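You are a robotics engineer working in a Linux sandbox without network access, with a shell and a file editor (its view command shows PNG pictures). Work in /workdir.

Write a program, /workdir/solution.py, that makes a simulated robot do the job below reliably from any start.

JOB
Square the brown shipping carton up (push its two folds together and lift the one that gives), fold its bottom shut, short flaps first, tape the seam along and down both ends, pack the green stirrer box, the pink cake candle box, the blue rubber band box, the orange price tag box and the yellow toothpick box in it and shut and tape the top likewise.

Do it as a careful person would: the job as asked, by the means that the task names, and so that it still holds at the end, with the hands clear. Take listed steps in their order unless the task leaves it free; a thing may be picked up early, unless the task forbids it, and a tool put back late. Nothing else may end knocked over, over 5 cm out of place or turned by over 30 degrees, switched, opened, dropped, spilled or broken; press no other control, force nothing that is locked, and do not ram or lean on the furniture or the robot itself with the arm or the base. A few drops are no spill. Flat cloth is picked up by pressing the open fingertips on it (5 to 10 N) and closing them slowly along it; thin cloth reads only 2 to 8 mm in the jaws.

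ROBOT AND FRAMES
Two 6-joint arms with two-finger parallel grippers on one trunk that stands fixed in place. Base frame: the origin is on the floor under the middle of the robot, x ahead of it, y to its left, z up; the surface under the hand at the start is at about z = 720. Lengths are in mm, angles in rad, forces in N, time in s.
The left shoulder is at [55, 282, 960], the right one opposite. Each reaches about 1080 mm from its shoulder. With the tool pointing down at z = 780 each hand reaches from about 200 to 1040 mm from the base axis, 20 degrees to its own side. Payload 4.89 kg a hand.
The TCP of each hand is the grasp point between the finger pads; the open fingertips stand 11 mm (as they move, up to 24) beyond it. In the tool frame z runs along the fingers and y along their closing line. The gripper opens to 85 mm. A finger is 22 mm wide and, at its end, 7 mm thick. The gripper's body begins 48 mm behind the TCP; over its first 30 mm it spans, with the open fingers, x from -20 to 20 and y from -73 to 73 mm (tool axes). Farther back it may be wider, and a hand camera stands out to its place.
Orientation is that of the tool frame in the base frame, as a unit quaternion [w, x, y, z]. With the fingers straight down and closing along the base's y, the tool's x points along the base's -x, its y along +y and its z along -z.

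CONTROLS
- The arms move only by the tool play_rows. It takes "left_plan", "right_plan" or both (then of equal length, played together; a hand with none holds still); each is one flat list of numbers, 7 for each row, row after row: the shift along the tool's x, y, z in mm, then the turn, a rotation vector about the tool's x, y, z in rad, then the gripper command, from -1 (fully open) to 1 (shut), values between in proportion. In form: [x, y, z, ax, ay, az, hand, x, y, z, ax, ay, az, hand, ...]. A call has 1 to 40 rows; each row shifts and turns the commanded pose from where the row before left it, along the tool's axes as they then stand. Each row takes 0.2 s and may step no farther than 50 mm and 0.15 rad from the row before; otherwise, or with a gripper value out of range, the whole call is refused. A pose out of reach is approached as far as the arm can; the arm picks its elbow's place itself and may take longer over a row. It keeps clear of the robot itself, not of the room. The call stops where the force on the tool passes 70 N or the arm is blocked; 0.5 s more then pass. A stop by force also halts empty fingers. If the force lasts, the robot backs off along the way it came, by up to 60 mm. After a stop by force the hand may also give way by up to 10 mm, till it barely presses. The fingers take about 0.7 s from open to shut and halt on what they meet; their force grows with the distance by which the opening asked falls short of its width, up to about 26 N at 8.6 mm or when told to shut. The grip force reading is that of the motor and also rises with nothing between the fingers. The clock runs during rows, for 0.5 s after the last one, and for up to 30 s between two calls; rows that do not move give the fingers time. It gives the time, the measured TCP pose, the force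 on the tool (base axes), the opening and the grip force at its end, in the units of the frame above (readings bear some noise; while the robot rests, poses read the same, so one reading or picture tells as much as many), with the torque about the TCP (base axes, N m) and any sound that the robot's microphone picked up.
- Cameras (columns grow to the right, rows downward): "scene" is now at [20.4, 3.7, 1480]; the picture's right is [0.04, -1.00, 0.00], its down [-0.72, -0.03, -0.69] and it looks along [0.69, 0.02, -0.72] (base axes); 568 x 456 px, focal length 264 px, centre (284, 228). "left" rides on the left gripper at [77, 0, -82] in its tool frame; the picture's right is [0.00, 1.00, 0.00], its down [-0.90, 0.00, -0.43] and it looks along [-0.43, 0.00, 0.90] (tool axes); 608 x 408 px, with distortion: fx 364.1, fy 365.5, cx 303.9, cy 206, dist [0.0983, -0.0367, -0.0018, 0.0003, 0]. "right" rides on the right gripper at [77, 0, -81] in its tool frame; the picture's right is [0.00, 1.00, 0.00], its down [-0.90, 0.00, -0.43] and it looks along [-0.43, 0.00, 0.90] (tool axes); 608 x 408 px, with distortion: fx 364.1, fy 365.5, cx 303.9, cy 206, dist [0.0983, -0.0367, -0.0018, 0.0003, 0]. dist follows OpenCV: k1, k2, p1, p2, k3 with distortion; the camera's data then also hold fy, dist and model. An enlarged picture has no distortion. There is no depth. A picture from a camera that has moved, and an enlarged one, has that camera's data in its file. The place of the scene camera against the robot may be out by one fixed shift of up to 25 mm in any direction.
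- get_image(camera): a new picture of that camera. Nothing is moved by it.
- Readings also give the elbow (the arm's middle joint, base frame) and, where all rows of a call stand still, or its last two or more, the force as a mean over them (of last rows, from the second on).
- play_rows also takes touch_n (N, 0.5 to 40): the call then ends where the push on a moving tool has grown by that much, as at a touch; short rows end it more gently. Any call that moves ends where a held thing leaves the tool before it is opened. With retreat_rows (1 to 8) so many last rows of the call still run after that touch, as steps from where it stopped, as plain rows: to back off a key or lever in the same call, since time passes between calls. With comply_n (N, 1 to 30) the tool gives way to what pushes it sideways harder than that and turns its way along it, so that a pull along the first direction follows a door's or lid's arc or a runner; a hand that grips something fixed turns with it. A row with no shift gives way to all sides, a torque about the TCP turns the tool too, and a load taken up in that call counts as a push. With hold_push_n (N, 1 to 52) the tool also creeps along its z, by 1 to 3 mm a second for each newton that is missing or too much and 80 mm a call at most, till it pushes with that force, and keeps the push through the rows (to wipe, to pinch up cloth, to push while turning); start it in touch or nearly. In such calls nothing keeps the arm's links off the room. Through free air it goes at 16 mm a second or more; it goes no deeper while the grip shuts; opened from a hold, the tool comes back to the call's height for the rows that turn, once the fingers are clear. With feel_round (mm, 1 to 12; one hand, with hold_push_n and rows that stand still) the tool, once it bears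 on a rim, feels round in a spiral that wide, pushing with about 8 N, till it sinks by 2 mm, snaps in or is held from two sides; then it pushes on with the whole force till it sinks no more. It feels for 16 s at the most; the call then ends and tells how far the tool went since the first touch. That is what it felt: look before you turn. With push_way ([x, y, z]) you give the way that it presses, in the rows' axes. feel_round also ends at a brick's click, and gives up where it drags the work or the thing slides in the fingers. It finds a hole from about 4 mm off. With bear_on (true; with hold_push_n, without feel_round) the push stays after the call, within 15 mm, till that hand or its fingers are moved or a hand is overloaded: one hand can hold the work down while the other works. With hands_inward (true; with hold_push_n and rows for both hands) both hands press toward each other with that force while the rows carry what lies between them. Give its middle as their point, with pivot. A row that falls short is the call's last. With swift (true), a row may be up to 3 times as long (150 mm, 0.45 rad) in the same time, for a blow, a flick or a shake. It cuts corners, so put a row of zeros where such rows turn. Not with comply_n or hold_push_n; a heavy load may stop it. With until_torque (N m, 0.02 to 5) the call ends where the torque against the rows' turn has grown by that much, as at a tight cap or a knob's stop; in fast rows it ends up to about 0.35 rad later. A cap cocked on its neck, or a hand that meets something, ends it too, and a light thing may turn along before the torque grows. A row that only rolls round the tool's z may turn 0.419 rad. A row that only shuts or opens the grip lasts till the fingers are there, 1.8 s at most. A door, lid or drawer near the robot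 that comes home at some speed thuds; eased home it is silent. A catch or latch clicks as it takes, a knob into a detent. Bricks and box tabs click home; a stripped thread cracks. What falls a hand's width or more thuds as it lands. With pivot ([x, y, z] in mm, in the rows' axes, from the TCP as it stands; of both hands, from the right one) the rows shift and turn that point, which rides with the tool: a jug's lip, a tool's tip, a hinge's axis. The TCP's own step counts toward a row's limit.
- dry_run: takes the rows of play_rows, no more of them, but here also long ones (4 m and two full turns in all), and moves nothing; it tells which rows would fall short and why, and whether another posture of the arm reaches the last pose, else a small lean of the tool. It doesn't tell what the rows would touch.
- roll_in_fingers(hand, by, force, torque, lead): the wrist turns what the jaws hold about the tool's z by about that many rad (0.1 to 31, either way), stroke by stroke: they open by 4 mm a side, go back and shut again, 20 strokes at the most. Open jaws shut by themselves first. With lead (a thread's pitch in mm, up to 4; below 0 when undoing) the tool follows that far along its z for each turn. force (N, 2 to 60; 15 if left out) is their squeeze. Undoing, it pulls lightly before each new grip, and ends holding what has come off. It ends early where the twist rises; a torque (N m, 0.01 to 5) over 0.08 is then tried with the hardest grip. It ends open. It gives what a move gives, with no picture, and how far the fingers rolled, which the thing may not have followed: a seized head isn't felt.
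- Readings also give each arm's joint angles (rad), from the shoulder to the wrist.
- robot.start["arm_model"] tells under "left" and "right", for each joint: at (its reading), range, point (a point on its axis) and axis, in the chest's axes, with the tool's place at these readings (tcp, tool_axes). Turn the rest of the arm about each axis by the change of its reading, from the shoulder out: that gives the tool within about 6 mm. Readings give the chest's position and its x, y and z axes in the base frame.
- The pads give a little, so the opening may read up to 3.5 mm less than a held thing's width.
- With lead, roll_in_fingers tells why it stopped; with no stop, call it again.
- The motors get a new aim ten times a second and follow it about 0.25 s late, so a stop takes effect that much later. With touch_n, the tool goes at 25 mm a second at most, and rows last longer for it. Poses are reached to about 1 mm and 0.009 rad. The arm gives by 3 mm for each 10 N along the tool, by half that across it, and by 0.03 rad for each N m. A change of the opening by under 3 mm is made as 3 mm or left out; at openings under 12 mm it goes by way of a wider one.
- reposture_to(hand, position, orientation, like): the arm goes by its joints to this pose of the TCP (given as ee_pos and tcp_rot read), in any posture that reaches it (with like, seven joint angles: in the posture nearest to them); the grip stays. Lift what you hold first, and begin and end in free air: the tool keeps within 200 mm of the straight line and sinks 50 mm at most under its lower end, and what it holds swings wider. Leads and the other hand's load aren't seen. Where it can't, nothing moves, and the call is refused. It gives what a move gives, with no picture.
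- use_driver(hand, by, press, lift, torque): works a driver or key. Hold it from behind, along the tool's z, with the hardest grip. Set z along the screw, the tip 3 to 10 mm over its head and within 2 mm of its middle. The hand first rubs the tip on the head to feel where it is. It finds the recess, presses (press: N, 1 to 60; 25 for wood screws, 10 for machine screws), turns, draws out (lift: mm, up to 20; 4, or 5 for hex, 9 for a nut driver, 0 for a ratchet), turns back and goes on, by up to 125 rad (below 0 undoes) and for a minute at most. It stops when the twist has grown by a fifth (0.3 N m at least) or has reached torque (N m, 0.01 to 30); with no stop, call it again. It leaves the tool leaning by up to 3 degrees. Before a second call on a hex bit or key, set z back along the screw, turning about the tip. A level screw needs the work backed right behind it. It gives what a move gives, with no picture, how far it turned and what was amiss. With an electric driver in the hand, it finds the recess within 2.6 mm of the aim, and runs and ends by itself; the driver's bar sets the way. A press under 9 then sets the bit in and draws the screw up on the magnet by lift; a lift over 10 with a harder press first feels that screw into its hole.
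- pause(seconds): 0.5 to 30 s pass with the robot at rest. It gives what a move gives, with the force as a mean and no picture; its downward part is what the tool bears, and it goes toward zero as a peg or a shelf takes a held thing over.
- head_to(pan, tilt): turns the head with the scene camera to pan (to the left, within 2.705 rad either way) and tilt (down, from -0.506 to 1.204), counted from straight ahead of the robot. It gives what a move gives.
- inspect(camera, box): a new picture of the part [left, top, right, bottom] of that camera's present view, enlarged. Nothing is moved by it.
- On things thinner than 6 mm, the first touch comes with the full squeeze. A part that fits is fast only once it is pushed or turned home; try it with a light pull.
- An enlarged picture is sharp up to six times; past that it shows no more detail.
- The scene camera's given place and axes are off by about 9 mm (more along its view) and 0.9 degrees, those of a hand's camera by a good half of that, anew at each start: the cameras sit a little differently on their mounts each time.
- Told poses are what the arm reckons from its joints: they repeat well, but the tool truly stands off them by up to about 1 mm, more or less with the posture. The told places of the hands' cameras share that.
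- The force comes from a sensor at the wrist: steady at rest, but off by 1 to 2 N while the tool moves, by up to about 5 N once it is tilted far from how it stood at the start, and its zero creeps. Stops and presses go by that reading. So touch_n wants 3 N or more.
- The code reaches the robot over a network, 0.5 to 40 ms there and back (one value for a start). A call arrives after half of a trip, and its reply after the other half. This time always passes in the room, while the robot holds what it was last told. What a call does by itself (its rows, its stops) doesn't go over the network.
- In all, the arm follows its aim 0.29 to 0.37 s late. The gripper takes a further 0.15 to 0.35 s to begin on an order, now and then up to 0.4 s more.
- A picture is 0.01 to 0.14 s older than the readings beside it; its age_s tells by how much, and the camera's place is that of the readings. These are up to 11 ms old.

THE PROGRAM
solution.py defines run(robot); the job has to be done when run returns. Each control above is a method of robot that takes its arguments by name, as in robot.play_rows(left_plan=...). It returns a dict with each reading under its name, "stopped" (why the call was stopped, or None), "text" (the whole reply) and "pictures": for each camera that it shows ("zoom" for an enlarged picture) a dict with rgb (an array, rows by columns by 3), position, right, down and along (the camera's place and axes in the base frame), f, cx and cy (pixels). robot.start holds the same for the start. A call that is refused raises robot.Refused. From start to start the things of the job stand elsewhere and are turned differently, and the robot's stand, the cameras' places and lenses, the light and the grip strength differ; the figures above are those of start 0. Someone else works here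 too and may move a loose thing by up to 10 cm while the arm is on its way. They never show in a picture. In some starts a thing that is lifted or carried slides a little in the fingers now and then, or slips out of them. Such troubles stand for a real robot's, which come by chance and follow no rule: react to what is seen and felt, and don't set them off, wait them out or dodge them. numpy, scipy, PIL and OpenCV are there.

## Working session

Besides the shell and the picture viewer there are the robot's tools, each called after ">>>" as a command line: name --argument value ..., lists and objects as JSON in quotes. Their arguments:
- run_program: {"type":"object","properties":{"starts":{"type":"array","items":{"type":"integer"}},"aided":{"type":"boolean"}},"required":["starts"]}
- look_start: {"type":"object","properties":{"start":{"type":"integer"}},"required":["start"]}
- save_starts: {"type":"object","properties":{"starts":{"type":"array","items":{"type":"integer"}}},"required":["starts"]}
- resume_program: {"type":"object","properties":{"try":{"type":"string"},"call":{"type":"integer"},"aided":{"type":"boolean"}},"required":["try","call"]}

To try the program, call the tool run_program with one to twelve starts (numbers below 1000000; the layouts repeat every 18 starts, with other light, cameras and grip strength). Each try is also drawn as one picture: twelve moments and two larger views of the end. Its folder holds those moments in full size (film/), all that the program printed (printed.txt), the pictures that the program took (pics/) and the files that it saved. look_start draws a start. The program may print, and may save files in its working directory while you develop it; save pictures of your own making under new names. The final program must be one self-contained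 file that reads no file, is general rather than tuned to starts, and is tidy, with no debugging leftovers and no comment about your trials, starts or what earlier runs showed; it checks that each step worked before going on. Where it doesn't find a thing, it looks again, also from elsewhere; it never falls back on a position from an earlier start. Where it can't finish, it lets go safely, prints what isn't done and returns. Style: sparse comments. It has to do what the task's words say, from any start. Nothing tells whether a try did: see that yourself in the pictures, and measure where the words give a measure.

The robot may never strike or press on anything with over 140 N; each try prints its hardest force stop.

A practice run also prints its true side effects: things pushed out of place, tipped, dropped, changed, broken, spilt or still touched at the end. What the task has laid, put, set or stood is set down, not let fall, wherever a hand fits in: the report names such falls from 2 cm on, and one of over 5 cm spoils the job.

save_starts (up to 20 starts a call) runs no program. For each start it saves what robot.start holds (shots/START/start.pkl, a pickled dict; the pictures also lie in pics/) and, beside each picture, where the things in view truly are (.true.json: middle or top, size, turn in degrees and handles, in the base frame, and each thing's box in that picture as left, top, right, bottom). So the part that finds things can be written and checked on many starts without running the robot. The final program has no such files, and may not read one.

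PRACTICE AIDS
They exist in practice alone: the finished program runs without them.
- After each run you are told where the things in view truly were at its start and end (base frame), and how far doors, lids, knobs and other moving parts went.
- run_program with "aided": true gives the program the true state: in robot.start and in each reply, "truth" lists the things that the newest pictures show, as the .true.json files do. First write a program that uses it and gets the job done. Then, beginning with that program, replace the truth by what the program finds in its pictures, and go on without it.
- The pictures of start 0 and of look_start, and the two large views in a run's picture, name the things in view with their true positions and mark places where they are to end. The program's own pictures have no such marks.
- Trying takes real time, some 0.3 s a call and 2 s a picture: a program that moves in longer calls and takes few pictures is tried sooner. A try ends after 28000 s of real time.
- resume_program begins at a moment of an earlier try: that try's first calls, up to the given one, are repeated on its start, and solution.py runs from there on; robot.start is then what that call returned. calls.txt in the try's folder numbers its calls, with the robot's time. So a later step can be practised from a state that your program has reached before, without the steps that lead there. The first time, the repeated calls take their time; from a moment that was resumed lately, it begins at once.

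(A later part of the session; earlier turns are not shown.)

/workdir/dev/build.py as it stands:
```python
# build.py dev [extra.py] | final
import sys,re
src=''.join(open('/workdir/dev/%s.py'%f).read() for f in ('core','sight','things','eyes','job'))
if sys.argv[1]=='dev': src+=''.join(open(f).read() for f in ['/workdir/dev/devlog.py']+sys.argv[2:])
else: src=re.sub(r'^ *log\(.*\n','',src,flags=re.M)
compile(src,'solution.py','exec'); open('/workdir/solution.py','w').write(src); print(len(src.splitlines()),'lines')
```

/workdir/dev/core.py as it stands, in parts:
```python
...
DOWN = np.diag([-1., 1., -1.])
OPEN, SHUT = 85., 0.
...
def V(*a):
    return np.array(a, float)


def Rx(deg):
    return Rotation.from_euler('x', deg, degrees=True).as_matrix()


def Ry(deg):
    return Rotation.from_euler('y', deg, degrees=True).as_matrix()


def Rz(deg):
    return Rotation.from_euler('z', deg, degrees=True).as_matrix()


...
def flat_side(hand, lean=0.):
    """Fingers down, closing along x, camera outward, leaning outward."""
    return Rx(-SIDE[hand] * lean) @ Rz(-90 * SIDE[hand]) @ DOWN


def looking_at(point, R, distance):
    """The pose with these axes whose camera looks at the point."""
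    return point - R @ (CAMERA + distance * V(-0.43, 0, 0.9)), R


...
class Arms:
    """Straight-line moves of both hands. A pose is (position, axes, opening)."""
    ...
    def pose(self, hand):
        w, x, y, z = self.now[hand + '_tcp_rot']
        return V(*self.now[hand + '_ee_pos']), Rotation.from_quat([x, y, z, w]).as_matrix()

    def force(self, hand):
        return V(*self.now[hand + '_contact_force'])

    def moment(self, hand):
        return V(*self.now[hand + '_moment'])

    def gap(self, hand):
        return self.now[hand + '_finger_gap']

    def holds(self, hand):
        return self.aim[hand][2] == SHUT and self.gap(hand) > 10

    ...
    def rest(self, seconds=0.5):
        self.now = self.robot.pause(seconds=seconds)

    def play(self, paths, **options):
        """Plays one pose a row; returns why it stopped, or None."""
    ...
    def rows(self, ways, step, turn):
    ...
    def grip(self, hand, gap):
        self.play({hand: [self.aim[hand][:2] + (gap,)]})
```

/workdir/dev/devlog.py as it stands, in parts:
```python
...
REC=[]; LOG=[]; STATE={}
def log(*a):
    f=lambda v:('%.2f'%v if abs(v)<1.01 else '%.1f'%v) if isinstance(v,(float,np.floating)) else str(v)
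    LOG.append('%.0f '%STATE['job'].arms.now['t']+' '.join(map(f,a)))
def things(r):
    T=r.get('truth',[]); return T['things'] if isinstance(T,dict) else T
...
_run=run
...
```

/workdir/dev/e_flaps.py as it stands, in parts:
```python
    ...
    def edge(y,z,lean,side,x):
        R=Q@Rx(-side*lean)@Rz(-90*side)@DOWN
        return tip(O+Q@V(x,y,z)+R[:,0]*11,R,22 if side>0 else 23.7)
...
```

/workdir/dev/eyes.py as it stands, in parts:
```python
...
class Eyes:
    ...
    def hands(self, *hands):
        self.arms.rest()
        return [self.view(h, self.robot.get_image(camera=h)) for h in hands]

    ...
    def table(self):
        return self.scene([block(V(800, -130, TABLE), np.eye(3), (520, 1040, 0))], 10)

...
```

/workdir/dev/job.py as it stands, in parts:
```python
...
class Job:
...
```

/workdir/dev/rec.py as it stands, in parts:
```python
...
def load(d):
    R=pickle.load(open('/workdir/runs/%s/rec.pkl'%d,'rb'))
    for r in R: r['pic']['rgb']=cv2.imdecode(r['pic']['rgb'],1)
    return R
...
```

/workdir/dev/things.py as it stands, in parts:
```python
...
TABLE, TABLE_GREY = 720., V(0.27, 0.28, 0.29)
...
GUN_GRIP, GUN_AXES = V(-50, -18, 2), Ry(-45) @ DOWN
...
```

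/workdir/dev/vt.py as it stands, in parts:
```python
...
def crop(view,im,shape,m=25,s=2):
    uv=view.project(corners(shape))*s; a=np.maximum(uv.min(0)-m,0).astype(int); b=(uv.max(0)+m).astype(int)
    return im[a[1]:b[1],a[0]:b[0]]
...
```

>>> resume_program --try "runs/067_start7242" --call 140 --aided true

```text
start 7242: the program ran to its end; ended at 218 s after 3 calls; force stops 0; side effects: none; picture: runs/068_start7242/film.png
truly, at the start (base frame, mm): brown shipping carton middle [703.0, -7.0, 722.0], turned -96.0 degrees; green stirrer box middle [615.0, 234.0, 747.0], turned 109.0 degrees; brown shipping carton inside top [659.0, -2.0, 793.0], turned -96.0 degrees; pink cake candle box middle [697.0, 256.0, 745.0], turned -86.0 degrees; blue rubber band box middle [747.0, -319.0, 749.0], turned -90.0 degrees; orange price tag box middle [774.0, 188.0, 746.0], turned 87.0 degrees; yellow toothpick box middle [657.0, -324.0, 747.0], turned -84.0 degrees; short goods board middle [705.0, -321.0, 726.0], turned -87.0 degrees; brown shipping carton back wall middle [687.0, -146.0, 731.0], turned to 178.0 degrees (shut 90.0, open 0.0); brown shipping carton back top flap middle [773.0, -156.0, 731.0], turned to 0.0 degrees (shut 90.0, open 0.0); brown shipping carton back bottom flap middle [601.0, -136.0, 731.0], turned to 0.0 degrees (shut 90.0, open 0.0); long goods board middle [752.0, 211.0, 730.0], turned -86.0 degrees; rubber ball middle [877.0, 219.0, 754.0], turned -86.0 degrees; red tape gun middle [760.0, -473.0, 749.0], turned 10.0 degrees; shipping carton leaflet middle [996.0, -116.0, 853.0], turned -85.0 degrees; brown shipping carton front top flap middle [789.0, -17.0, 722.0], turned to 0.0 degrees (shut 90.0, open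 0.0)
truly, at the end (base frame, mm): brown shipping carton middle [693.0, 10.0, 841.0], turned 179.0 degrees; green stirrer box middle [615.0, 234.0, 747.0], turned 109.0 degrees; brown shipping carton inside top [692.0, -62.0, 886.0], turned 179.0 degrees; pink cake candle box middle [697.0, 256.0, 745.0], turned -86.0 degrees; blue rubber band box middle [748.0, -328.0, 749.0], turned -94.0 degrees; orange price tag box middle [774.0, 188.0, 746.0], turned 87.0 degrees; yellow toothpick box middle [657.0, -324.0, 747.0], turned -84.0 degrees; brown shipping carton front bottom flap middle [693.0, -26.0, 892.0], turned to 90.3 degrees (shut 90.0, open 0.0); brown shipping carton right bottom flap middle [618.0, -63.0, 888.0], turned to 90.0 degrees (shut 90.0, open 0.0); brown shipping carton left bottom flap middle [760.0, -62.0, 888.0], turned to 90.0 degrees (shut 90.0, open 0.0); brown shipping carton back bottom flap middle [685.0, -98.0, 892.0], turned to 90.2 degrees (shut 90.0, open 0.0); brown shipping carton right wall middle [582.0, -60.0, 841.0], turned to 87.2 degrees (shut 90.0, open 0.0); brown shipping carton front top flap middle [693.0, 8.0, 755.0], turned to 1.9 degrees (shut 90.0, open 0.0); brown shipping carton left wall middle [796.0, -64.0, 841.0], turned to 87.2 degrees (shut 90.0, open 0.0); long goods board middle [752.0, 211.0, 730.0], turned -86.0 degrees; brown shipping carton back wall middle [684.0, -134.0, 841.0], turned to 92.8 degrees (shut 90.0, open 0.0)
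truly, parts that move: brown shipping carton back wall turns from 90 (shut) to 0 (open) degrees: 178 at the start, 45.8 to 178 on the way, 92.8 at the end; brown shipping carton back top flap turns from 90 (shut) to 0 (open) degrees: 0 at the start, 0 to 2.5 on the way, 0 at the end; brown shipping carton back bottom flap turns from 90 (shut) to 0 (open) degrees: 0 at the start, 0 to 90.3 on the way, 90.2 at the end; brown shipping carton front top flap turns from 90 (shut) to 0 (open) degrees: 0 at the start, 0 to 2.2 on the way, 1.9 at the end; brown shipping carton left bottom flap turns from 90 (shut) to 0 (open) degrees: 0 at the start, 0 to 91.9 on the way, 90 at the end; brown shipping carton left wall turns from 90 (shut) to 0 (open) degrees: 2 at the start, 2 to 134.2 on the way, 87.2 at the end; brown shipping carton front bottom flap turns from 90 (shut) to 0 (open) degrees: 0 at the start, 0 to 90.3 on the way, 90.3 at the end; brown shipping carton left top flap turns from 90 (shut) to 0 (open) degrees: 0 at the start, 0 to 0 on the way, 0 at the end
start 216.5 [ 562.2  -58.9 1146.1] 22.1 34.9 [-0.9  0.9 -3.2] [-0.2 -0.  -0.1]
t: 216.5
left_ee_pos: [685.4, 142.2, 1006.9]
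left_tcp_rot: [0.152, 0.701, 0.68, -0.154]
left_contact_force: [0.3, 0.4, 0.5]
left_moment: [0.04, 0.04, -0.05]
left_finger_gap: 54.1
left_finger_force: 0.1
left_joint angles: [0.066, 0.403, 0.0, 1.496, 1.918, 1.134, -1.532]
left_elbow: [226.0, 402.0, 1351.1]
right_ee_pos: [562.2, -58.9, 1146.1]
right_tcp_rot: [-0.222, 0.659, 0.658, 0.289]
right_contact_force: [-0.9, 0.9, -3.2]
right_moment: [-0.21, -0.02, -0.13]
right_finger_gap: 22.1
right_finger_force: 34.9
right_joint angles: [0.131, 0.052, 0.0, 1.735, 2.019, 0.855, 1.791]
right_elbow: [81.0, -410.1, 1383.9]
left joints allow a turn about the tool's z of: [1.396, -4.538]
chest position: [0.1, 0.1, 959.9]
chest axes: [[1.0, 0.0, 0.0], [0.0, 1.0, 0.0], [0.0, 0.0, 1.0]]
head pan, tilt: [0.002, 0.801]
6
; print(a.now['text']); show('after')
  File "solution.py", line 124, in play
    log('STOP', why[:70], list(paths), self.force('left'), self.force('right'))
    ~~~^^^^^^^^^^^^^^^^^^^^^^^^^^^^^^^^^^^^^^^^^^^^^^^^^^^^^^^^^^^^^^^^^^^^^^^^
  File "solution.py", line 1539, in log
    LOG.append('%.0f '%STATE['job'].arms.now['t']+' '.join(map(f,a)))
                       ~~~~~^^^^^^^
KeyError: 'job'
```

```bash
cd /workdir; ls runs/068_start7242 runs/068_start7242/pics runs/068_start7242/film; python3 - <<'E'
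from PIL import Image, ImageDraw
import glob
fs=sorted(glob.glob('runs/068_start7242/pics/*.png'))[-2:]+sorted(glob.glob('runs/068_start7242/film/*.png'))[-4:]
W,H=500,380
m=Image.new('RGB',(W*3,H*2))
for i,f in enumerate(fs):
    im=Image.open(f).convert('RGB')
    if 'film' in f: im=im.crop((200,40,520,300)).resize((468,380))
    im.thumbnail((W,H)); ImageDraw.Draw(im).text((3,3),f[-22:],fill=(255,255,0))
    m.paste(im,((i%3)*W,(i//3)*H))
m.save('/tmp/m.png')
E
```

```text
runs/068_start7242:
calls.txt
film
film.png
log.txt
pics
printed.txt
rec.pkl
solution.py

runs/068_start7242/film:
00_0s.png
01_21s.png
02_36s.png
03_54s.png
04_80s.png
05_92s.png
06_112s.png
07_125s.png
08_147s.png
09_174s.png
10_195s.png
11_218s.png

runs/068_start7242/pics:
169_right.json
169_right.png
170_zoom.json
170_zoom.png
```

View /tmp/m.png

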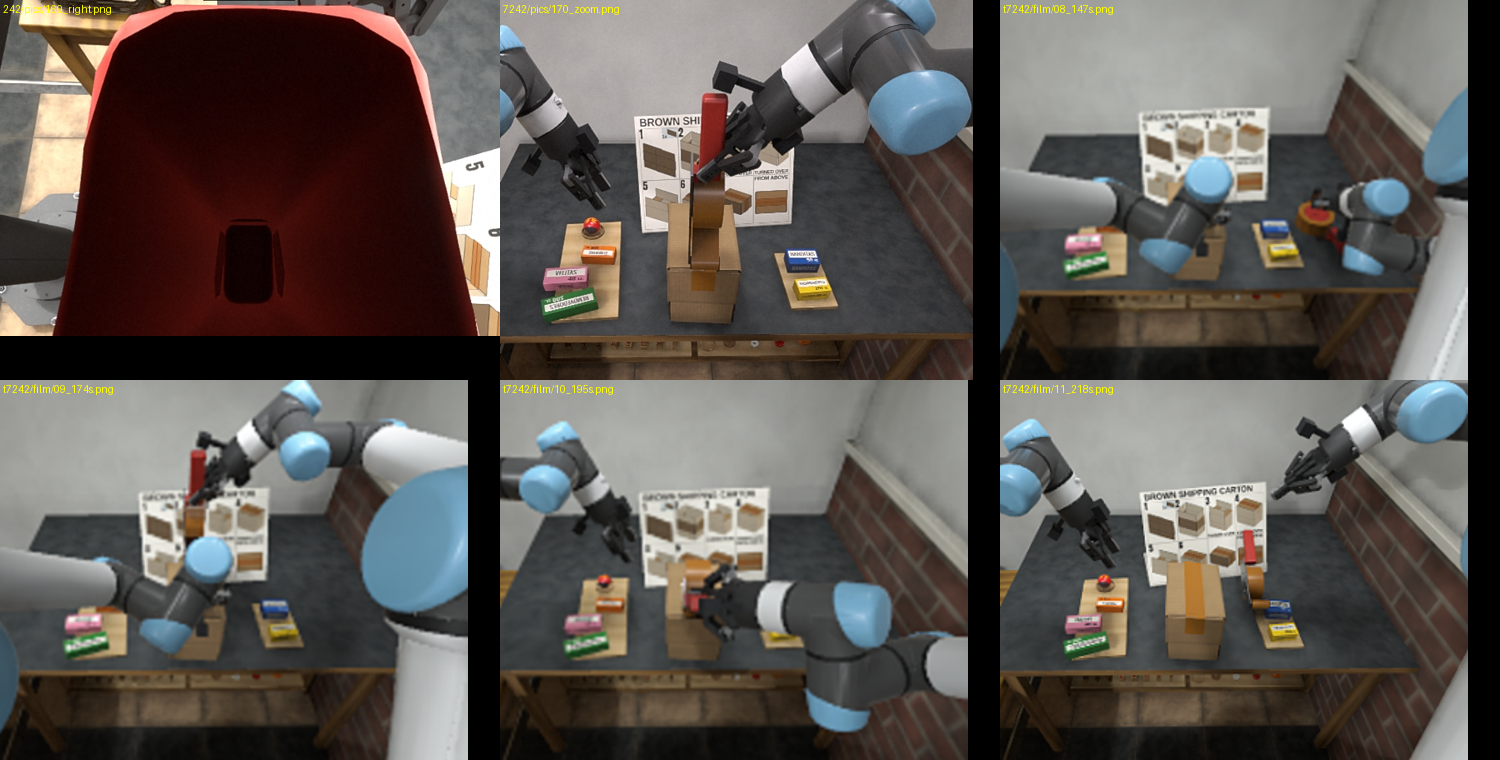

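```bash
cd /workdir; cat > dev/x13.py <<'E'
# dev only: carry the gun to the upright pose slowly and print the readings
def MAIN(robot):
    job=Job.__new__(Job); STATE['job']=job; a=job.arms=Arms(robot); a.aim['right']=a.aim['right'][:2]+(SHUT,)
    show=lambda t: print(t, a.now['t'], a.pose('right')[0].round(1), a.gap('right'), a.now['right_finger_force'], a.force('right'), 100*a.moment('right'))
    show('start')
    up=(V(560+170,-245,TABLE+420), Ry(85)@Rx(90)@GUN_AXES)
    path=a.rows({'right':[up]},10,0.05)['right']
    for i in range(0,len(path),3):
        why=a.play({'right':path[i:i+3]}); show(str(why)[:90])
        if why: print(a.now['text'][-500:]); break
    a.rest(2)
    r=robot.inspect(camera='scene', box=[200,60,440,300])
    print([t for t in things(r) if 'gun' in t['name']])
E
python3 dev/build.py dev dev/x13.py
```

```text
1589 lines
```

>>> resume_program --try "runs/067_start7242" --call 140 --aided true

```text
start 7242: the program ran to its end; ended at 230 s after 11 calls; force stops 0; side effects: tape gun is still touched; picture: runs/069_start7242/film.png
truly, at the start (base frame, mm): brown shipping carton middle [703.0, -7.0, 722.0], turned -96.0 degrees; green stirrer box middle [615.0, 234.0, 747.0], turned 109.0 degrees; brown shipping carton inside top [659.0, -2.0, 793.0], turned -96.0 degrees; pink cake candle box middle [697.0, 256.0, 745.0], turned -86.0 degrees; blue rubber band box middle [747.0, -319.0, 749.0], turned -90.0 degrees; orange price tag box middle [774.0, 188.0, 746.0], turned 87.0 degrees; yellow toothpick box middle [657.0, -324.0, 747.0], turned -84.0 degrees; short goods board middle [705.0, -321.0, 726.0], turned -87.0 degrees; brown shipping carton back wall middle [687.0, -146.0, 731.0], turned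 to 178.0 degrees (shut 90.0, open 0.0); brown shipping carton back top flap middle [773.0, -156.0, 731.0], turned to 0.0 degrees (shut 90.0, open 0.0); brown shipping carton back bottom flap middle [601.0, -136.0, 731.0], turned to 0.0 degrees (shut 90.0, open 0.0); long goods board middle [752.0, 211.0, 730.0], turned -86.0 degrees; rubber ball middle [877.0, 219.0, 754.0], turned -86.0 degrees; red tape gun middle [760.0, -473.0, 749.0], turned 10.0 degrees; shipping carton leaflet middle [996.0, -116.0, 853.0], turned -85.0 degrees; brown shipping carton front top flap middle [789.0, -17.0, 722.0], turned to 0.0 degrees (shut 90.0, open 0.0)
truly, at the end (base frame, mm): brown shipping carton middle [693.0, 10.0, 841.0], turned 179.0 degrees; green stirrer box middle [615.0, 234.0, 747.0], turned 109.0 degrees; brown shipping carton inside top [692.0, -62.0, 886.0], turned 179.0 degrees; pink cake candle box middle [697.0, 256.0, 745.0], turned -86.0 degrees; blue rubber band box middle [747.0, -319.0, 749.0], turned -90.0 degrees; orange price tag box middle [774.0, 188.0, 746.0], turned 87.0 degrees; yellow toothpick box middle [657.0, -324.0, 747.0], turned -84.0 degrees; red tape gun middle [751.0, -240.0, 1092.0], turned 27.0 degrees; brown shipping carton front bottom flap middle [693.0, -26.0, 892.0], turned to 90.3 degrees (shut 90.0, open 0.0); brown shipping carton right bottom flap middle [618.0, -63.0, 888.0], turned to 90.0 degrees (shut 90.0, open 0.0); brown shipping carton left bottom flap middle [760.0, -62.0, 888.0], turned to 90.0 degrees (shut 90.0, open 0.0); brown shipping carton back bottom flap middle [685.0, -98.0, 892.0], turned to 90.2 degrees (shut 90.0, open 0.0); brown shipping carton right wall middle [582.0, -60.0, 841.0], turned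 to 87.2 degrees (shut 90.0, open 0.0); brown shipping carton front top flap middle [693.0, 8.0, 755.0], turned to 1.9 degrees (shut 90.0, open 0.0); brown shipping carton left wall middle [796.0, -64.0, 841.0], turned to 87.2 degrees (shut 90.0, open 0.0); long goods board middle [752.0, 211.0, 730.0], turned -86.0 degrees
truly, parts that move: brown shipping carton back wall turns from 90 (shut) to 0 (open) degrees: 178 at the start, 178 to 178 on the way, 178 at the end; brown shipping carton back top flap turns from 90 (shut) to 0 (open) degrees: 0 at the start, 0 to 0 on the way, 0 at the end; brown shipping carton back bottom flap turns from 90 (shut) to 0 (open) degrees: 0 at the start, 0 to 90.2 on the way, 90.2 at the end; brown shipping carton front top flap turns from 90 (shut) to 0 (open) degrees: 0 at the start, 0 to 1.9 on the way, 1.9 at the end; brown shipping carton front bottom flap turns from 90 (shut) to 0 (open) degrees: 90.3 at the start, 90.3 to 90.3 on the way, 90.3 at the end; brown shipping carton right bottom flap turns from 90 (shut) to 0 (open) degrees: 90 at the start, 90 to 90 on the way, 90 at the end; brown shipping carton left bottom flap turns from 90 (shut) to 0 (open) degrees: 90 at the start, 90 to 90 on the way, 90 at the end; brown shipping carton right wall turns from 90 (shut) to 0 (open) degrees: 87.2 at the start, 87.2 to 87.2 on the way, 87.2 at the end
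start 216.5 [ 562.2  -58.9 1146.1] 22.1 34.9 [-0.9  0.9 -3.2] [-21.  -2. -13.]
None 217.7 [ 581.3  -80.5 1145.3] 22.1 34.9 [-0.9  0.6 -3.1] [-22.   0. -11.]
None 219.0 [ 600.7 -102.  1144.3] 22.1 34.4 [-0.9  0.7 -3.2] [-20.   0. -12.]
None 220.2 [ 619.4 -124.  1143.6] 22.1 34.7 [-0.8  1.6 -2.4] [-36.   0. -12.]
None 221.4 [ 639.9 -145.1 1142.8] 22.1 35.3 [-1.1  1.6 -3.1] [-31.  -4. -15.]
None 222.7 [ 659.  -166.2 1142.5] 22.1 34.8 [-1.5  1.2 -3.5] [-24.  -9. -20.]
None 223.9 [ 678.6 -188.  1141.4] 22.1 35.7 [-1.   0.3 -3.3] [-18.  -3. -11.]
None 225.1 [ 697.4 -209.2 1141.2] 22.1 34.9 [-0.4  1.1 -3.1] [-27.   2.  -7.]
None 226.3 [ 717.1 -230.3 1140.9] 22.1 34.9 [-1.   1.4 -3.5] [-25.   0. -13.]
None 227.4 [ 730.2 -244.7 1140.3] 22.1 34.5 [-0.7  1.  -3.1] [-25.  -1. -10.]
)
         ~~~~^^^^^^^^^^^^
  File "solution.py", line 1588, in MAIN
    r=robot.inspect(camera='scene', box=[200,60,440,300])
  File "solution.py", line 1562, in g
    poses={h:j.arms.pose(h) for h in HANDS} if j else None,fix=j.eyes.fix[kw['camera']].copy() if j else None))
                                                               ^^^^^^
AttributeError: 'Job' object has no attribute 'eyes'
```

```bash
cd /workdir
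cp dev/old/final_d.py solution.py
python3 - <<'E'
import json,glob
f=sorted(glob.glob('/workdir/shots/*/pics/*scene*.true.json'))[0]
d=json.load(open(f)); T=d['things'] if isinstance(d,dict) else d
for t in T:
    if 'gun' in t['name'] or 'leaflet' in t['name']: print(t)
E
python3 - <<'E'
from PIL import Image
d='/workdir/runs/067_start7242/pics/'
import glob
print(sorted(glob.glob(d+'1[0-3]*.png')))
m=Image.new('RGB',(1216,816))
for i,f in enumerate(['119_right.png','122_right.png','367_right.png','364_right.png']):
    try: m.paste(Image.open(d+f).convert('RGB'),((i%2)*608,(i//2)*408))
    except Exception as e: print(e)
m.save('/tmp/m.png')
E
```

```text
['/workdir/runs/067_start7242/pics/108_left.png', '/workdir/runs/067_start7242/pics/109_right.png', '/workdir/runs/067_start7242/pics/112_right.png', '/workdir/runs/067_start7242/pics/116_right.png', '/workdir/runs/067_start7242/pics/126_zoom.png']
[Errno 2] No such file or directory: '/workdir/runs/067_start7242/pics/119_right.png'
[Errno 2] No such file or directory: '/workdir/runs/067_start7242/pics/122_right.png'
```

```bash
cd /workdir; python3 - <<'E'
import pickle,glob
R=pickle.load(open('/workdir/runs/068_start7242/rec.pkl','rb'))
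for r in R:
    for t in r['truth']:
        if 'gun' in t['name'] or 'leaflet' in t['name']: print(r['cam'],t)
E
ls shots | head -3; ls shots/$(ls shots | head -1)/pics
python3 - <<'E'
from PIL import Image
d='/workdir/runs/067_start7242/pics/'
m=Image.new('RGB',(1216,816))
for i,f in enumerate(['112_right.png','116_right.png','367_right.png','364_right.png']):
    m.paste(Image.open(d+f).convert('RGB'),((i%2)*608,(i//2)*408))
m.save('/tmp/m.png')
E
```

```text
right {'name': 'red tape gun', 'centre': [584.0, -57.0, 1098.0], 'size': [307.0, 125.0, 58.0], 'yaw': -2.0, 'tilt': 90, 'foot_top_z': [940.0, 1256.0], 'handles': [[559.0, -56.0, 1190.0]]}
scene {'name': 'red tape gun', 'centre': [584.0, -57.0, 1098.0], 'size': [307.0, 125.0, 58.0], 'yaw': -2.0, 'tilt': 90, 'foot_top_z': [940.0, 1256.0], 'handles': [[559.0, -56.0, 1190.0]]}
0
1
10
000_left.json
000_left.png
000_left.true.json
000_right.json
000_right.png
000_right.true.json
000_scene.json
000_scene.png
000_scene.true.json
```

View /tmp/m.png

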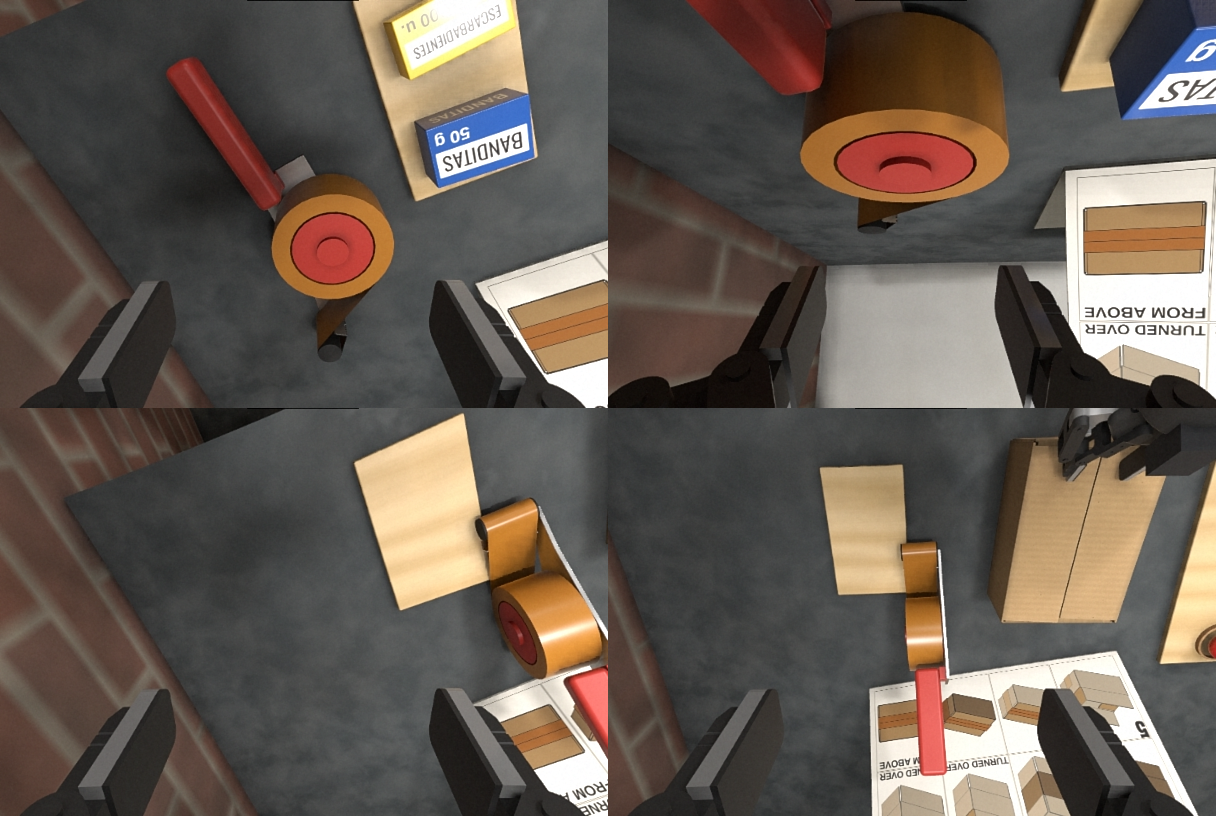

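```bash
cd /workdir; cat dev/x9.py | head -40; cat > dev/x14.py <<'E'
# dev only: lets the gun fall during one carry
import inspect as _inspect, copy
_move=Arms.move; DROP={}
def move(s,left=None,right=None,**kw):
    fr=sys._getframe(1); name=fr.f_code.co_name; job=STATE['job']
    if not DROP:
        rng=np.random.default_rng(int(abs(s.robot.start['left_ee_pos'][0])*10)); DROP.update(phase=rng.choice(list(PHASES)),u=rng.random(),done=False)
    if not DROP['done'] and right is not None and job.gun_way and s.holds('right'):
        last=right[-1] if isinstance(right,list) else right
        up=np.allclose(last[0],job.gun_way[-1][0])
        phase={'take_gun':'A' if up else '','put_gun':'D','draw_strip':'C' if up else 'B'}.get(name)
        if phase==DROP['phase']:
            lo,hi={'A':(0.2,0.9),'B':(0.0,0.5),'C':(0.0,0.8),'D':(0,0.45)}[phase]
            path=s.rows({'right':right if isinstance(right,list) else [right]},45,0.14)['right']
            k=int(len(path)*(lo+(hi-lo)*DROP['u'])); DROP['done']=True
            s.play({'right':[p if i<k else p[:2]+(45.,) for i,p in enumerate(path[:k+4])]})
            s.grip('right',SHUT); log('DROPPED',phase,k,len(path)); print('dropped',phase,k,len(path),s.now['t'])
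            AFTER(job)
            if k+4>=len(path): return False
            right=path[-1][:2]+(SHUT,)
    return _move(s,left,right,**kw)
Arms.move=move
PHASES='ABCD'
class Done(BaseException): pass
def AFTER(job):
    a,e=job.arms,job.eyes
    a.move(right=(V(660,-260,TABLE+450),DOWN,OPEN)); a.rest(2)
    e.table(); e.hands('right')
    T=[t for t in REC[-1]['truth']+REC[-2]['truth'] if 'gun' in t['name']]
    print(T[:1])
    if T:
        c=V(*T[0]['centre'])
        for R in (Rz(-20)@DOWN, flat_side('right',15)):
            a.move(right=looking_at(c,R,400)+(OPEN,)); e.hands('right')
    raise Done
def MAIN(robot):
    try: _run(robot)
    except Done: pass
NOTES=False
E
python3 dev/build.py dev dev/x14.py
```

```text
# dev only: emulated "left the tool" stops (both aims fall back to the measured poses)
import random
_play=Arms.play; INJ={'n':0}
def play(s,paths,**o):
    if 'rng' not in INJ: INJ['rng']=random.Random(int(s.robot.start['left_ee_pos'][0]*10)); INJ['mode']=INJ['rng'].randrange(1000)
    fr=sys._getframe(1); names=[]
    while fr and len(names)<6: names.append(fr.f_code.co_name); fr=fr.f_back
    count=len(next(iter(paths.values())))
    pressing=max(np.linalg.norm(s.force(h)) for h in HANDS)>8
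    if names[0]=='move' and not o and pressing and count>=2 and len(paths)==1 and INJ['rng'].random()<0.3 and s.now['t']>INJ.get('t',0)+4:
        k=INJ['rng'].randrange(1,count)
        why=_play(s,{h:p[:k] for h,p in paths.items()})
        if why: return why
        before=[s.force(h) for h in HANDS]
        _play(s,{h:[s.pose(h)+s.aim[h][2:]] for h in HANDS})
        log('INJECT',names[1:3],list(paths),k,count,*before,'->',*[s.force(h) for h in HANDS]); INJ['t']=s.now['t']
        s.row=k-1
        return 'stopped in row %d: the held thing left the tool'%k
    return _play(s,paths,**o)
Arms.play=play
# the second hold of the first strip is made too weak, so that the near end fails
_hold=Job.hold
def hold(s,pose,force):
    INJ['n']+=force==16
    weak=force==16 and INJ['n']==1
    if weak: log('INJECT weak hold'); s.arms.move(left=[shifted(pose,50*UP),shifted(pose,12*UP)]); return
    _hold(s,pose,force)
Job.hold=hold
1615 lines
```

>>> run_program --starts '[8001,8002,8003,8004,8005,8006,8007,8008,8009,8010,8011,8012]' --aided true

```text
start 8001: the program ran to its end; ended at 234 s after 152 calls; force stops 0; side effects: none; picture: runs/070_start8001/film.png
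truly, at the start (base frame, mm): brown shipping carton middle [774.0, 13.0, 722.0], turned -83.0 degrees; green stirrer box middle [713.0, 224.0, 747.0], turned -96.0 degrees; brown shipping carton inside top [730.0, 7.0, 793.0], turned -83.0 degrees; pink cake candle box middle [810.0, 222.0, 745.0], turned -86.0 degrees; blue rubber band box middle [827.0, -320.0, 749.0], turned -97.0 degrees; orange price tag box middle [897.0, 172.0, 746.0], turned 52.0 degrees; yellow toothpick box middle [737.0, -314.0, 747.0], turned -91.0 degrees; short goods board middle [785.0, -317.0, 726.0], turned -94.0 degrees; brown shipping carton right bottom flap middle [715.0, -171.0, 724.0], turned to -0.0 degrees (shut 90.0, open 0.0); brown shipping carton back bottom flap middle [706.0, -137.0, 731.0], turned to 0.0 degrees (shut 90.0, open 0.0); brown shipping carton back wall middle [792.0, -126.0, 731.0], turned to 178.0 degrees (shut 90.0, open 0.0); brown shipping carton back top flap middle [878.0, -115.0, 731.0], turned to 0.0 degrees (shut 90.0, open 0.0); red tape gun middle [860.0, -490.0, 749.0], turned 15.0 degrees; brown shipping carton front bottom flap middle [689.0, 2.0, 722.0], turned to 0.0 degrees (shut 90.0, open 0.0); brown shipping carton left bottom flap middle [688.0, 37.0, 728.0], turned to 0.0 degrees (shut 90.0, open 0.0); brown shipping carton left wall middle [770.0, 48.0, 728.0], turned to 2.0 degrees (shut 90.0, open 0.0)
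truly, at the end (base frame, mm): brown shipping carton middle [749.0, 19.0, 841.0], turned -178.0 degrees; green stirrer box middle [713.0, 224.0, 747.0], turned -96.0 degrees; brown shipping carton inside top [751.0, -53.0, 886.0], turned -178.0 degrees; pink cake candle box middle [810.0, 222.0, 745.0], turned -86.0 degrees; blue rubber band box middle [764.0, -328.0, 749.0], turned -96.0 degrees; orange price tag box middle [897.0, 172.0, 746.0], turned 52.0 degrees; yellow toothpick box middle [698.0, -313.0, 747.0], turned -94.0 degrees; brown shipping carton front bottom flap middle [750.0, -17.0, 892.0], turned to 90.3 degrees (shut 90.0, open 0.0); brown shipping carton left bottom flap middle [819.0, -50.0, 888.0], turned to 90.0 degrees (shut 90.0, open 0.0); brown shipping carton right bottom flap middle [676.0, -57.0, 888.0], turned to 90.0 degrees (shut 90.0, open 0.0); brown shipping carton back bottom flap middle [745.0, -89.0, 892.0], turned to 90.2 degrees (shut 90.0, open 0.0); brown shipping carton right wall middle [641.0, -56.0, 841.0], turned to 87.2 degrees (shut 90.0, open 0.0); brown shipping carton left wall middle [854.0, -50.0, 841.0], turned to 87.2 degrees (shut 90.0, open 0.0); brown shipping carton front top flap middle [749.0, 18.0, 755.0], turned to 1.7 degrees (shut 90.0, open 0.0); long goods board middle [850.0, 222.0, 730.0], turned -90.0 degrees; brown shipping carton back wall middle [746.0, -125.0, 841.0], turned to 92.8 degrees (shut 90.0, open 0.0)
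truly, parts that move: brown shipping carton right bottom flap turns from 90 (shut) to 0 (open) degrees: -0 at the start, -0 to 90.1 on the way, 90 at the end; brown shipping carton back bottom flap turns from 90 (shut) to 0 (open) degrees: 0 at the start, 0 to 90.3 on the way, 90.2 at the end; brown shipping carton back wall turns from 90 (shut) to 0 (open) degrees: 178 at the start, 45.2 to 178 on the way, 92.8 at the end; brown shipping carton back top flap turns from 90 (shut) to 0 (open) degrees: 0 at the start, 0 to 3.1 on the way, 0.9 at the end; brown shipping carton front bottom flap turns from 90 (shut) to 0 (open) degrees: 0 at the start, 0 to 90.3 on the way, 90.3 at the end; brown shipping carton left bottom flap turns from 90 (shut) to 0 (open) degrees: 0 at the start, 0 to 90.2 on the way, 90 at the end; brown shipping carton left wall turns from 90 (shut) to 0 (open) degrees: 2 at the start, 2 to 134.8 on the way, 87.2 at the end; brown shipping carton left top flap turns from 90 (shut) to 0 (open) degrees: 0 at the start, 0 to 0 on the way, 0 at the end
dropped D 7 19 228.8
[]

start 8002: the program ran to its end; ended at 177 s after 117 calls; force stops 0; side effects: order carton back bottom is still touched; order carton front bottom is still touched; picture: runs/070_start8002/film.png
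truly, at the start (base frame, mm): brown shipping carton middle [731.0, 14.0, 722.0], turned -99.0 degrees; green stirrer box middle [626.0, 227.0, 747.0], turned -93.0 degrees; brown shipping carton inside top [687.0, 21.0, 793.0], turned -99.0 degrees; pink cake candle box middle [711.0, 225.0, 745.0], turned -87.0 degrees; blue rubber band box middle [735.0, -312.0, 749.0], turned -92.0 degrees; orange price tag box middle [793.0, 223.0, 746.0], turned -94.0 degrees; yellow toothpick box middle [645.0, -313.0, 747.0], turned -86.0 degrees; long goods board middle [751.0, 224.0, 730.0], turned -91.0 degrees; rubber ball middle [876.0, 221.0, 754.0], turned -91.0 degrees; brown shipping carton back bottom flap middle [624.0, -111.0, 731.0], turned to 0.0 degrees (shut 90.0, open 0.0); brown shipping carton left bottom flap middle [655.0, 62.0, 728.0], turned to 0.0 degrees (shut 90.0, open 0.0); brown shipping carton left wall middle [736.0, 49.0, 728.0], turned to 2.0 degrees (shut 90.0, open 0.0); brown shipping carton back wall middle [709.0, -124.0, 731.0], turned to 178.0 degrees (shut 90.0, open 0.0); short goods board middle [693.0, -313.0, 726.0], turned -89.0 degrees; brown shipping carton front bottom flap middle [645.0, 28.0, 722.0], turned to 0.0 degrees (shut 90.0, open 0.0); brown shipping carton left top flap middle [818.0, 36.0, 728.0], turned to 0.0 degrees (shut 90.0, open 0.0)
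truly, at the end (base frame, mm): brown shipping carton middle [691.0, 19.0, 841.0], turned 180.0 degrees; green stirrer box middle [626.0, 227.0, 747.0], turned -93.0 degrees; brown shipping carton inside top [691.0, -53.0, 886.0], turned 180.0 degrees; pink cake candle box middle [711.0, 225.0, 745.0], turned -87.0 degrees; blue rubber band box middle [735.0, -312.0, 749.0], turned -92.0 degrees; orange price tag box middle [793.0, 223.0, 746.0], turned -94.0 degrees; yellow toothpick box middle [645.0, -313.0, 747.0], turned -86.0 degrees; brown shipping carton right bottom flap middle [616.0, -54.0, 888.0], turned to 89.7 degrees (shut 90.0, open 0.0); brown shipping carton right wall middle [581.0, -52.0, 841.0], turned to 87.3 degrees (shut 90.0, open 0.0); brown shipping carton back bottom flap middle [684.0, -89.0, 892.0], turned to 90.0 degrees (shut 90.0, open 0.0); brown shipping carton front bottom flap middle [691.0, -17.0, 892.0], turned to 90.0 degrees (shut 90.0, open 0.0); brown shipping carton back wall middle [684.0, -125.0, 841.0], turned to 92.7 degrees (shut 90.0, open 0.0); brown shipping carton left bottom flap middle [759.0, -51.0, 888.0], turned to 89.7 degrees (shut 90.0, open 0.0); brown shipping carton right top flap middle [581.0, -52.0, 759.0], turned to 0.0 degrees (shut 90.0, open 0.0); brown shipping carton back top flap middle [684.0, -124.0, 755.0], turned to 0.4 degrees (shut 90.0, open 0.0); brown shipping carton front top flap middle [691.0, 18.0, 755.0], turned to 1.6 degrees (shut 90.0, open 0.0)
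truly, parts that move: brown shipping carton back bottom flap turns from 90 (shut) to 0 (open) degrees: 0 at the start, 0 to 90.4 on the way, 90 at the end; brown shipping carton left bottom flap turns from 90 (shut) to 0 (open) degrees: 0 at the start, 0 to 92.6 on the way, 89.7 at the end; brown shipping carton left wall turns from 90 (shut) to 0 (open) degrees: 2 at the start, 2 to 134.7 on the way, 87.2 at the end; brown shipping carton back wall turns from 90 (shut) to 0 (open) degrees: 178 at the start, 45.3 to 178 on the way, 92.7 at the end; brown shipping carton front bottom flap turns from 90 (shut) to 0 (open) degrees: 0 at the start, 0 to 90.4 on the way, 90 at the end; brown shipping carton left top flap turns from 90 (shut) to 0 (open) degrees: 0 at the start, 0 to 0 on the way, 0 at the end; brown shipping carton right bottom flap turns from 90 (shut) to 0 (open) degrees: -0 at the start, -0 to 91.8 on the way, 89.7 at the end; brown shipping carton right wall turns from 90 (shut) to 0 (open) degrees: 2 at the start, 2 to 134.7 on the way, 87.3 at the end
dropped B 3 9 170.5
[]

start 8003: the program ran to its end; ended at 166 s after 105 calls; force stops 0; side effects: order carton back bottom is still touched; order carton front bottom is still touched; picture: runs/070_start8003/film.png
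truly, at the start (base frame, mm): green stirrer box middle [672.0, 233.0, 747.0], turned -99.0 degrees; brown shipping carton inside top [735.0, 2.0, 793.0], turned -90.0 degrees; pink cake candle box middle [756.0, 223.0, 745.0], turned -93.0 degrees; blue rubber band box middle [810.0, -313.0, 749.0], turned -100.0 degrees; orange price tag box middle [861.0, 296.0, 744.0], turned -93.0 degrees; yellow toothpick box middle [721.0, -302.0, 747.0], turned -94.0 degrees; short goods board middle [768.0, -308.0, 726.0], turned -97.0 degrees; brown shipping carton right bottom flap middle [698.0, -173.0, 724.0], turned to -0.0 degrees (shut 90.0, open 0.0); brown shipping carton right wall middle [780.0, -173.0, 724.0], turned to 2.0 degrees (shut 90.0, open 0.0); brown shipping carton back bottom flap middle [694.0, -138.0, 731.0], turned to 0.0 degrees (shut 90.0, open 0.0); brown shipping carton back wall middle [780.0, -138.0, 731.0], turned to 178.0 degrees (shut 90.0, open 0.0); brown shipping carton right top flap middle [862.0, -173.0, 724.0], turned to -0.0 degrees (shut 90.0, open 0.0); red tape gun middle [808.0, -478.0, 749.0], turned 11.0 degrees; brown shipping carton back top flap middle [866.0, -138.0, 731.0], turned to 0.0 degrees (shut 90.0, open 0.0); lid front flap middle [431.0, 642.0, 644.0], turned to 16.5 degrees (shut 74.0, open 0.0); lid front flap middle [432.0, 640.0, 639.0], turned to 9.6 degrees (shut 74.0, open 0.0)
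truly, at the end (base frame, mm): brown shipping carton middle [709.0, 18.0, 841.0], turned 179.0 degrees; green stirrer box middle [672.0, 233.0, 747.0], turned -99.0 degrees; brown shipping carton inside top [708.0, -54.0, 886.0], turned 179.0 degrees; pink cake candle box middle [756.0, 223.0, 745.0], turned -93.0 degrees; blue rubber band box middle [810.0, -313.0, 749.0], turned -100.0 degrees; orange price tag box middle [861.0, 296.0, 744.0], turned -93.0 degrees; yellow toothpick box middle [648.0, -289.0, 735.0], turned -99.0 degrees; brown shipping carton right bottom flap middle [633.0, -55.0, 888.0], turned to 89.7 degrees (shut 90.0, open 0.0); brown shipping carton right wall middle [598.0, -53.0, 841.0], turned to 87.2 degrees (shut 90.0, open 0.0); brown shipping carton back bottom flap middle [701.0, -90.0, 892.0], turned to 90.0 degrees (shut 90.0, open 0.0); brown shipping carton front bottom flap middle [708.0, -18.0, 892.0], turned to 90.0 degrees (shut 90.0, open 0.0); brown shipping carton back wall middle [701.0, -126.0, 841.0], turned to 92.8 degrees (shut 90.0, open 0.0); brown shipping carton left bottom flap middle [776.0, -53.0, 888.0], turned to 89.7 degrees (shut 90.0, open 0.0); brown shipping carton right top flap middle [598.0, -53.0, 759.0], turned to 0.3 degrees (shut 90.0, open 0.0); brown shipping carton back top flap middle [701.0, -125.0, 755.0], turned to 0.7 degrees (shut 90.0, open 0.0); brown shipping carton left wall middle [812.0, -55.0, 841.0], turned to 87.2 degrees (shut 90.0, open 0.0)
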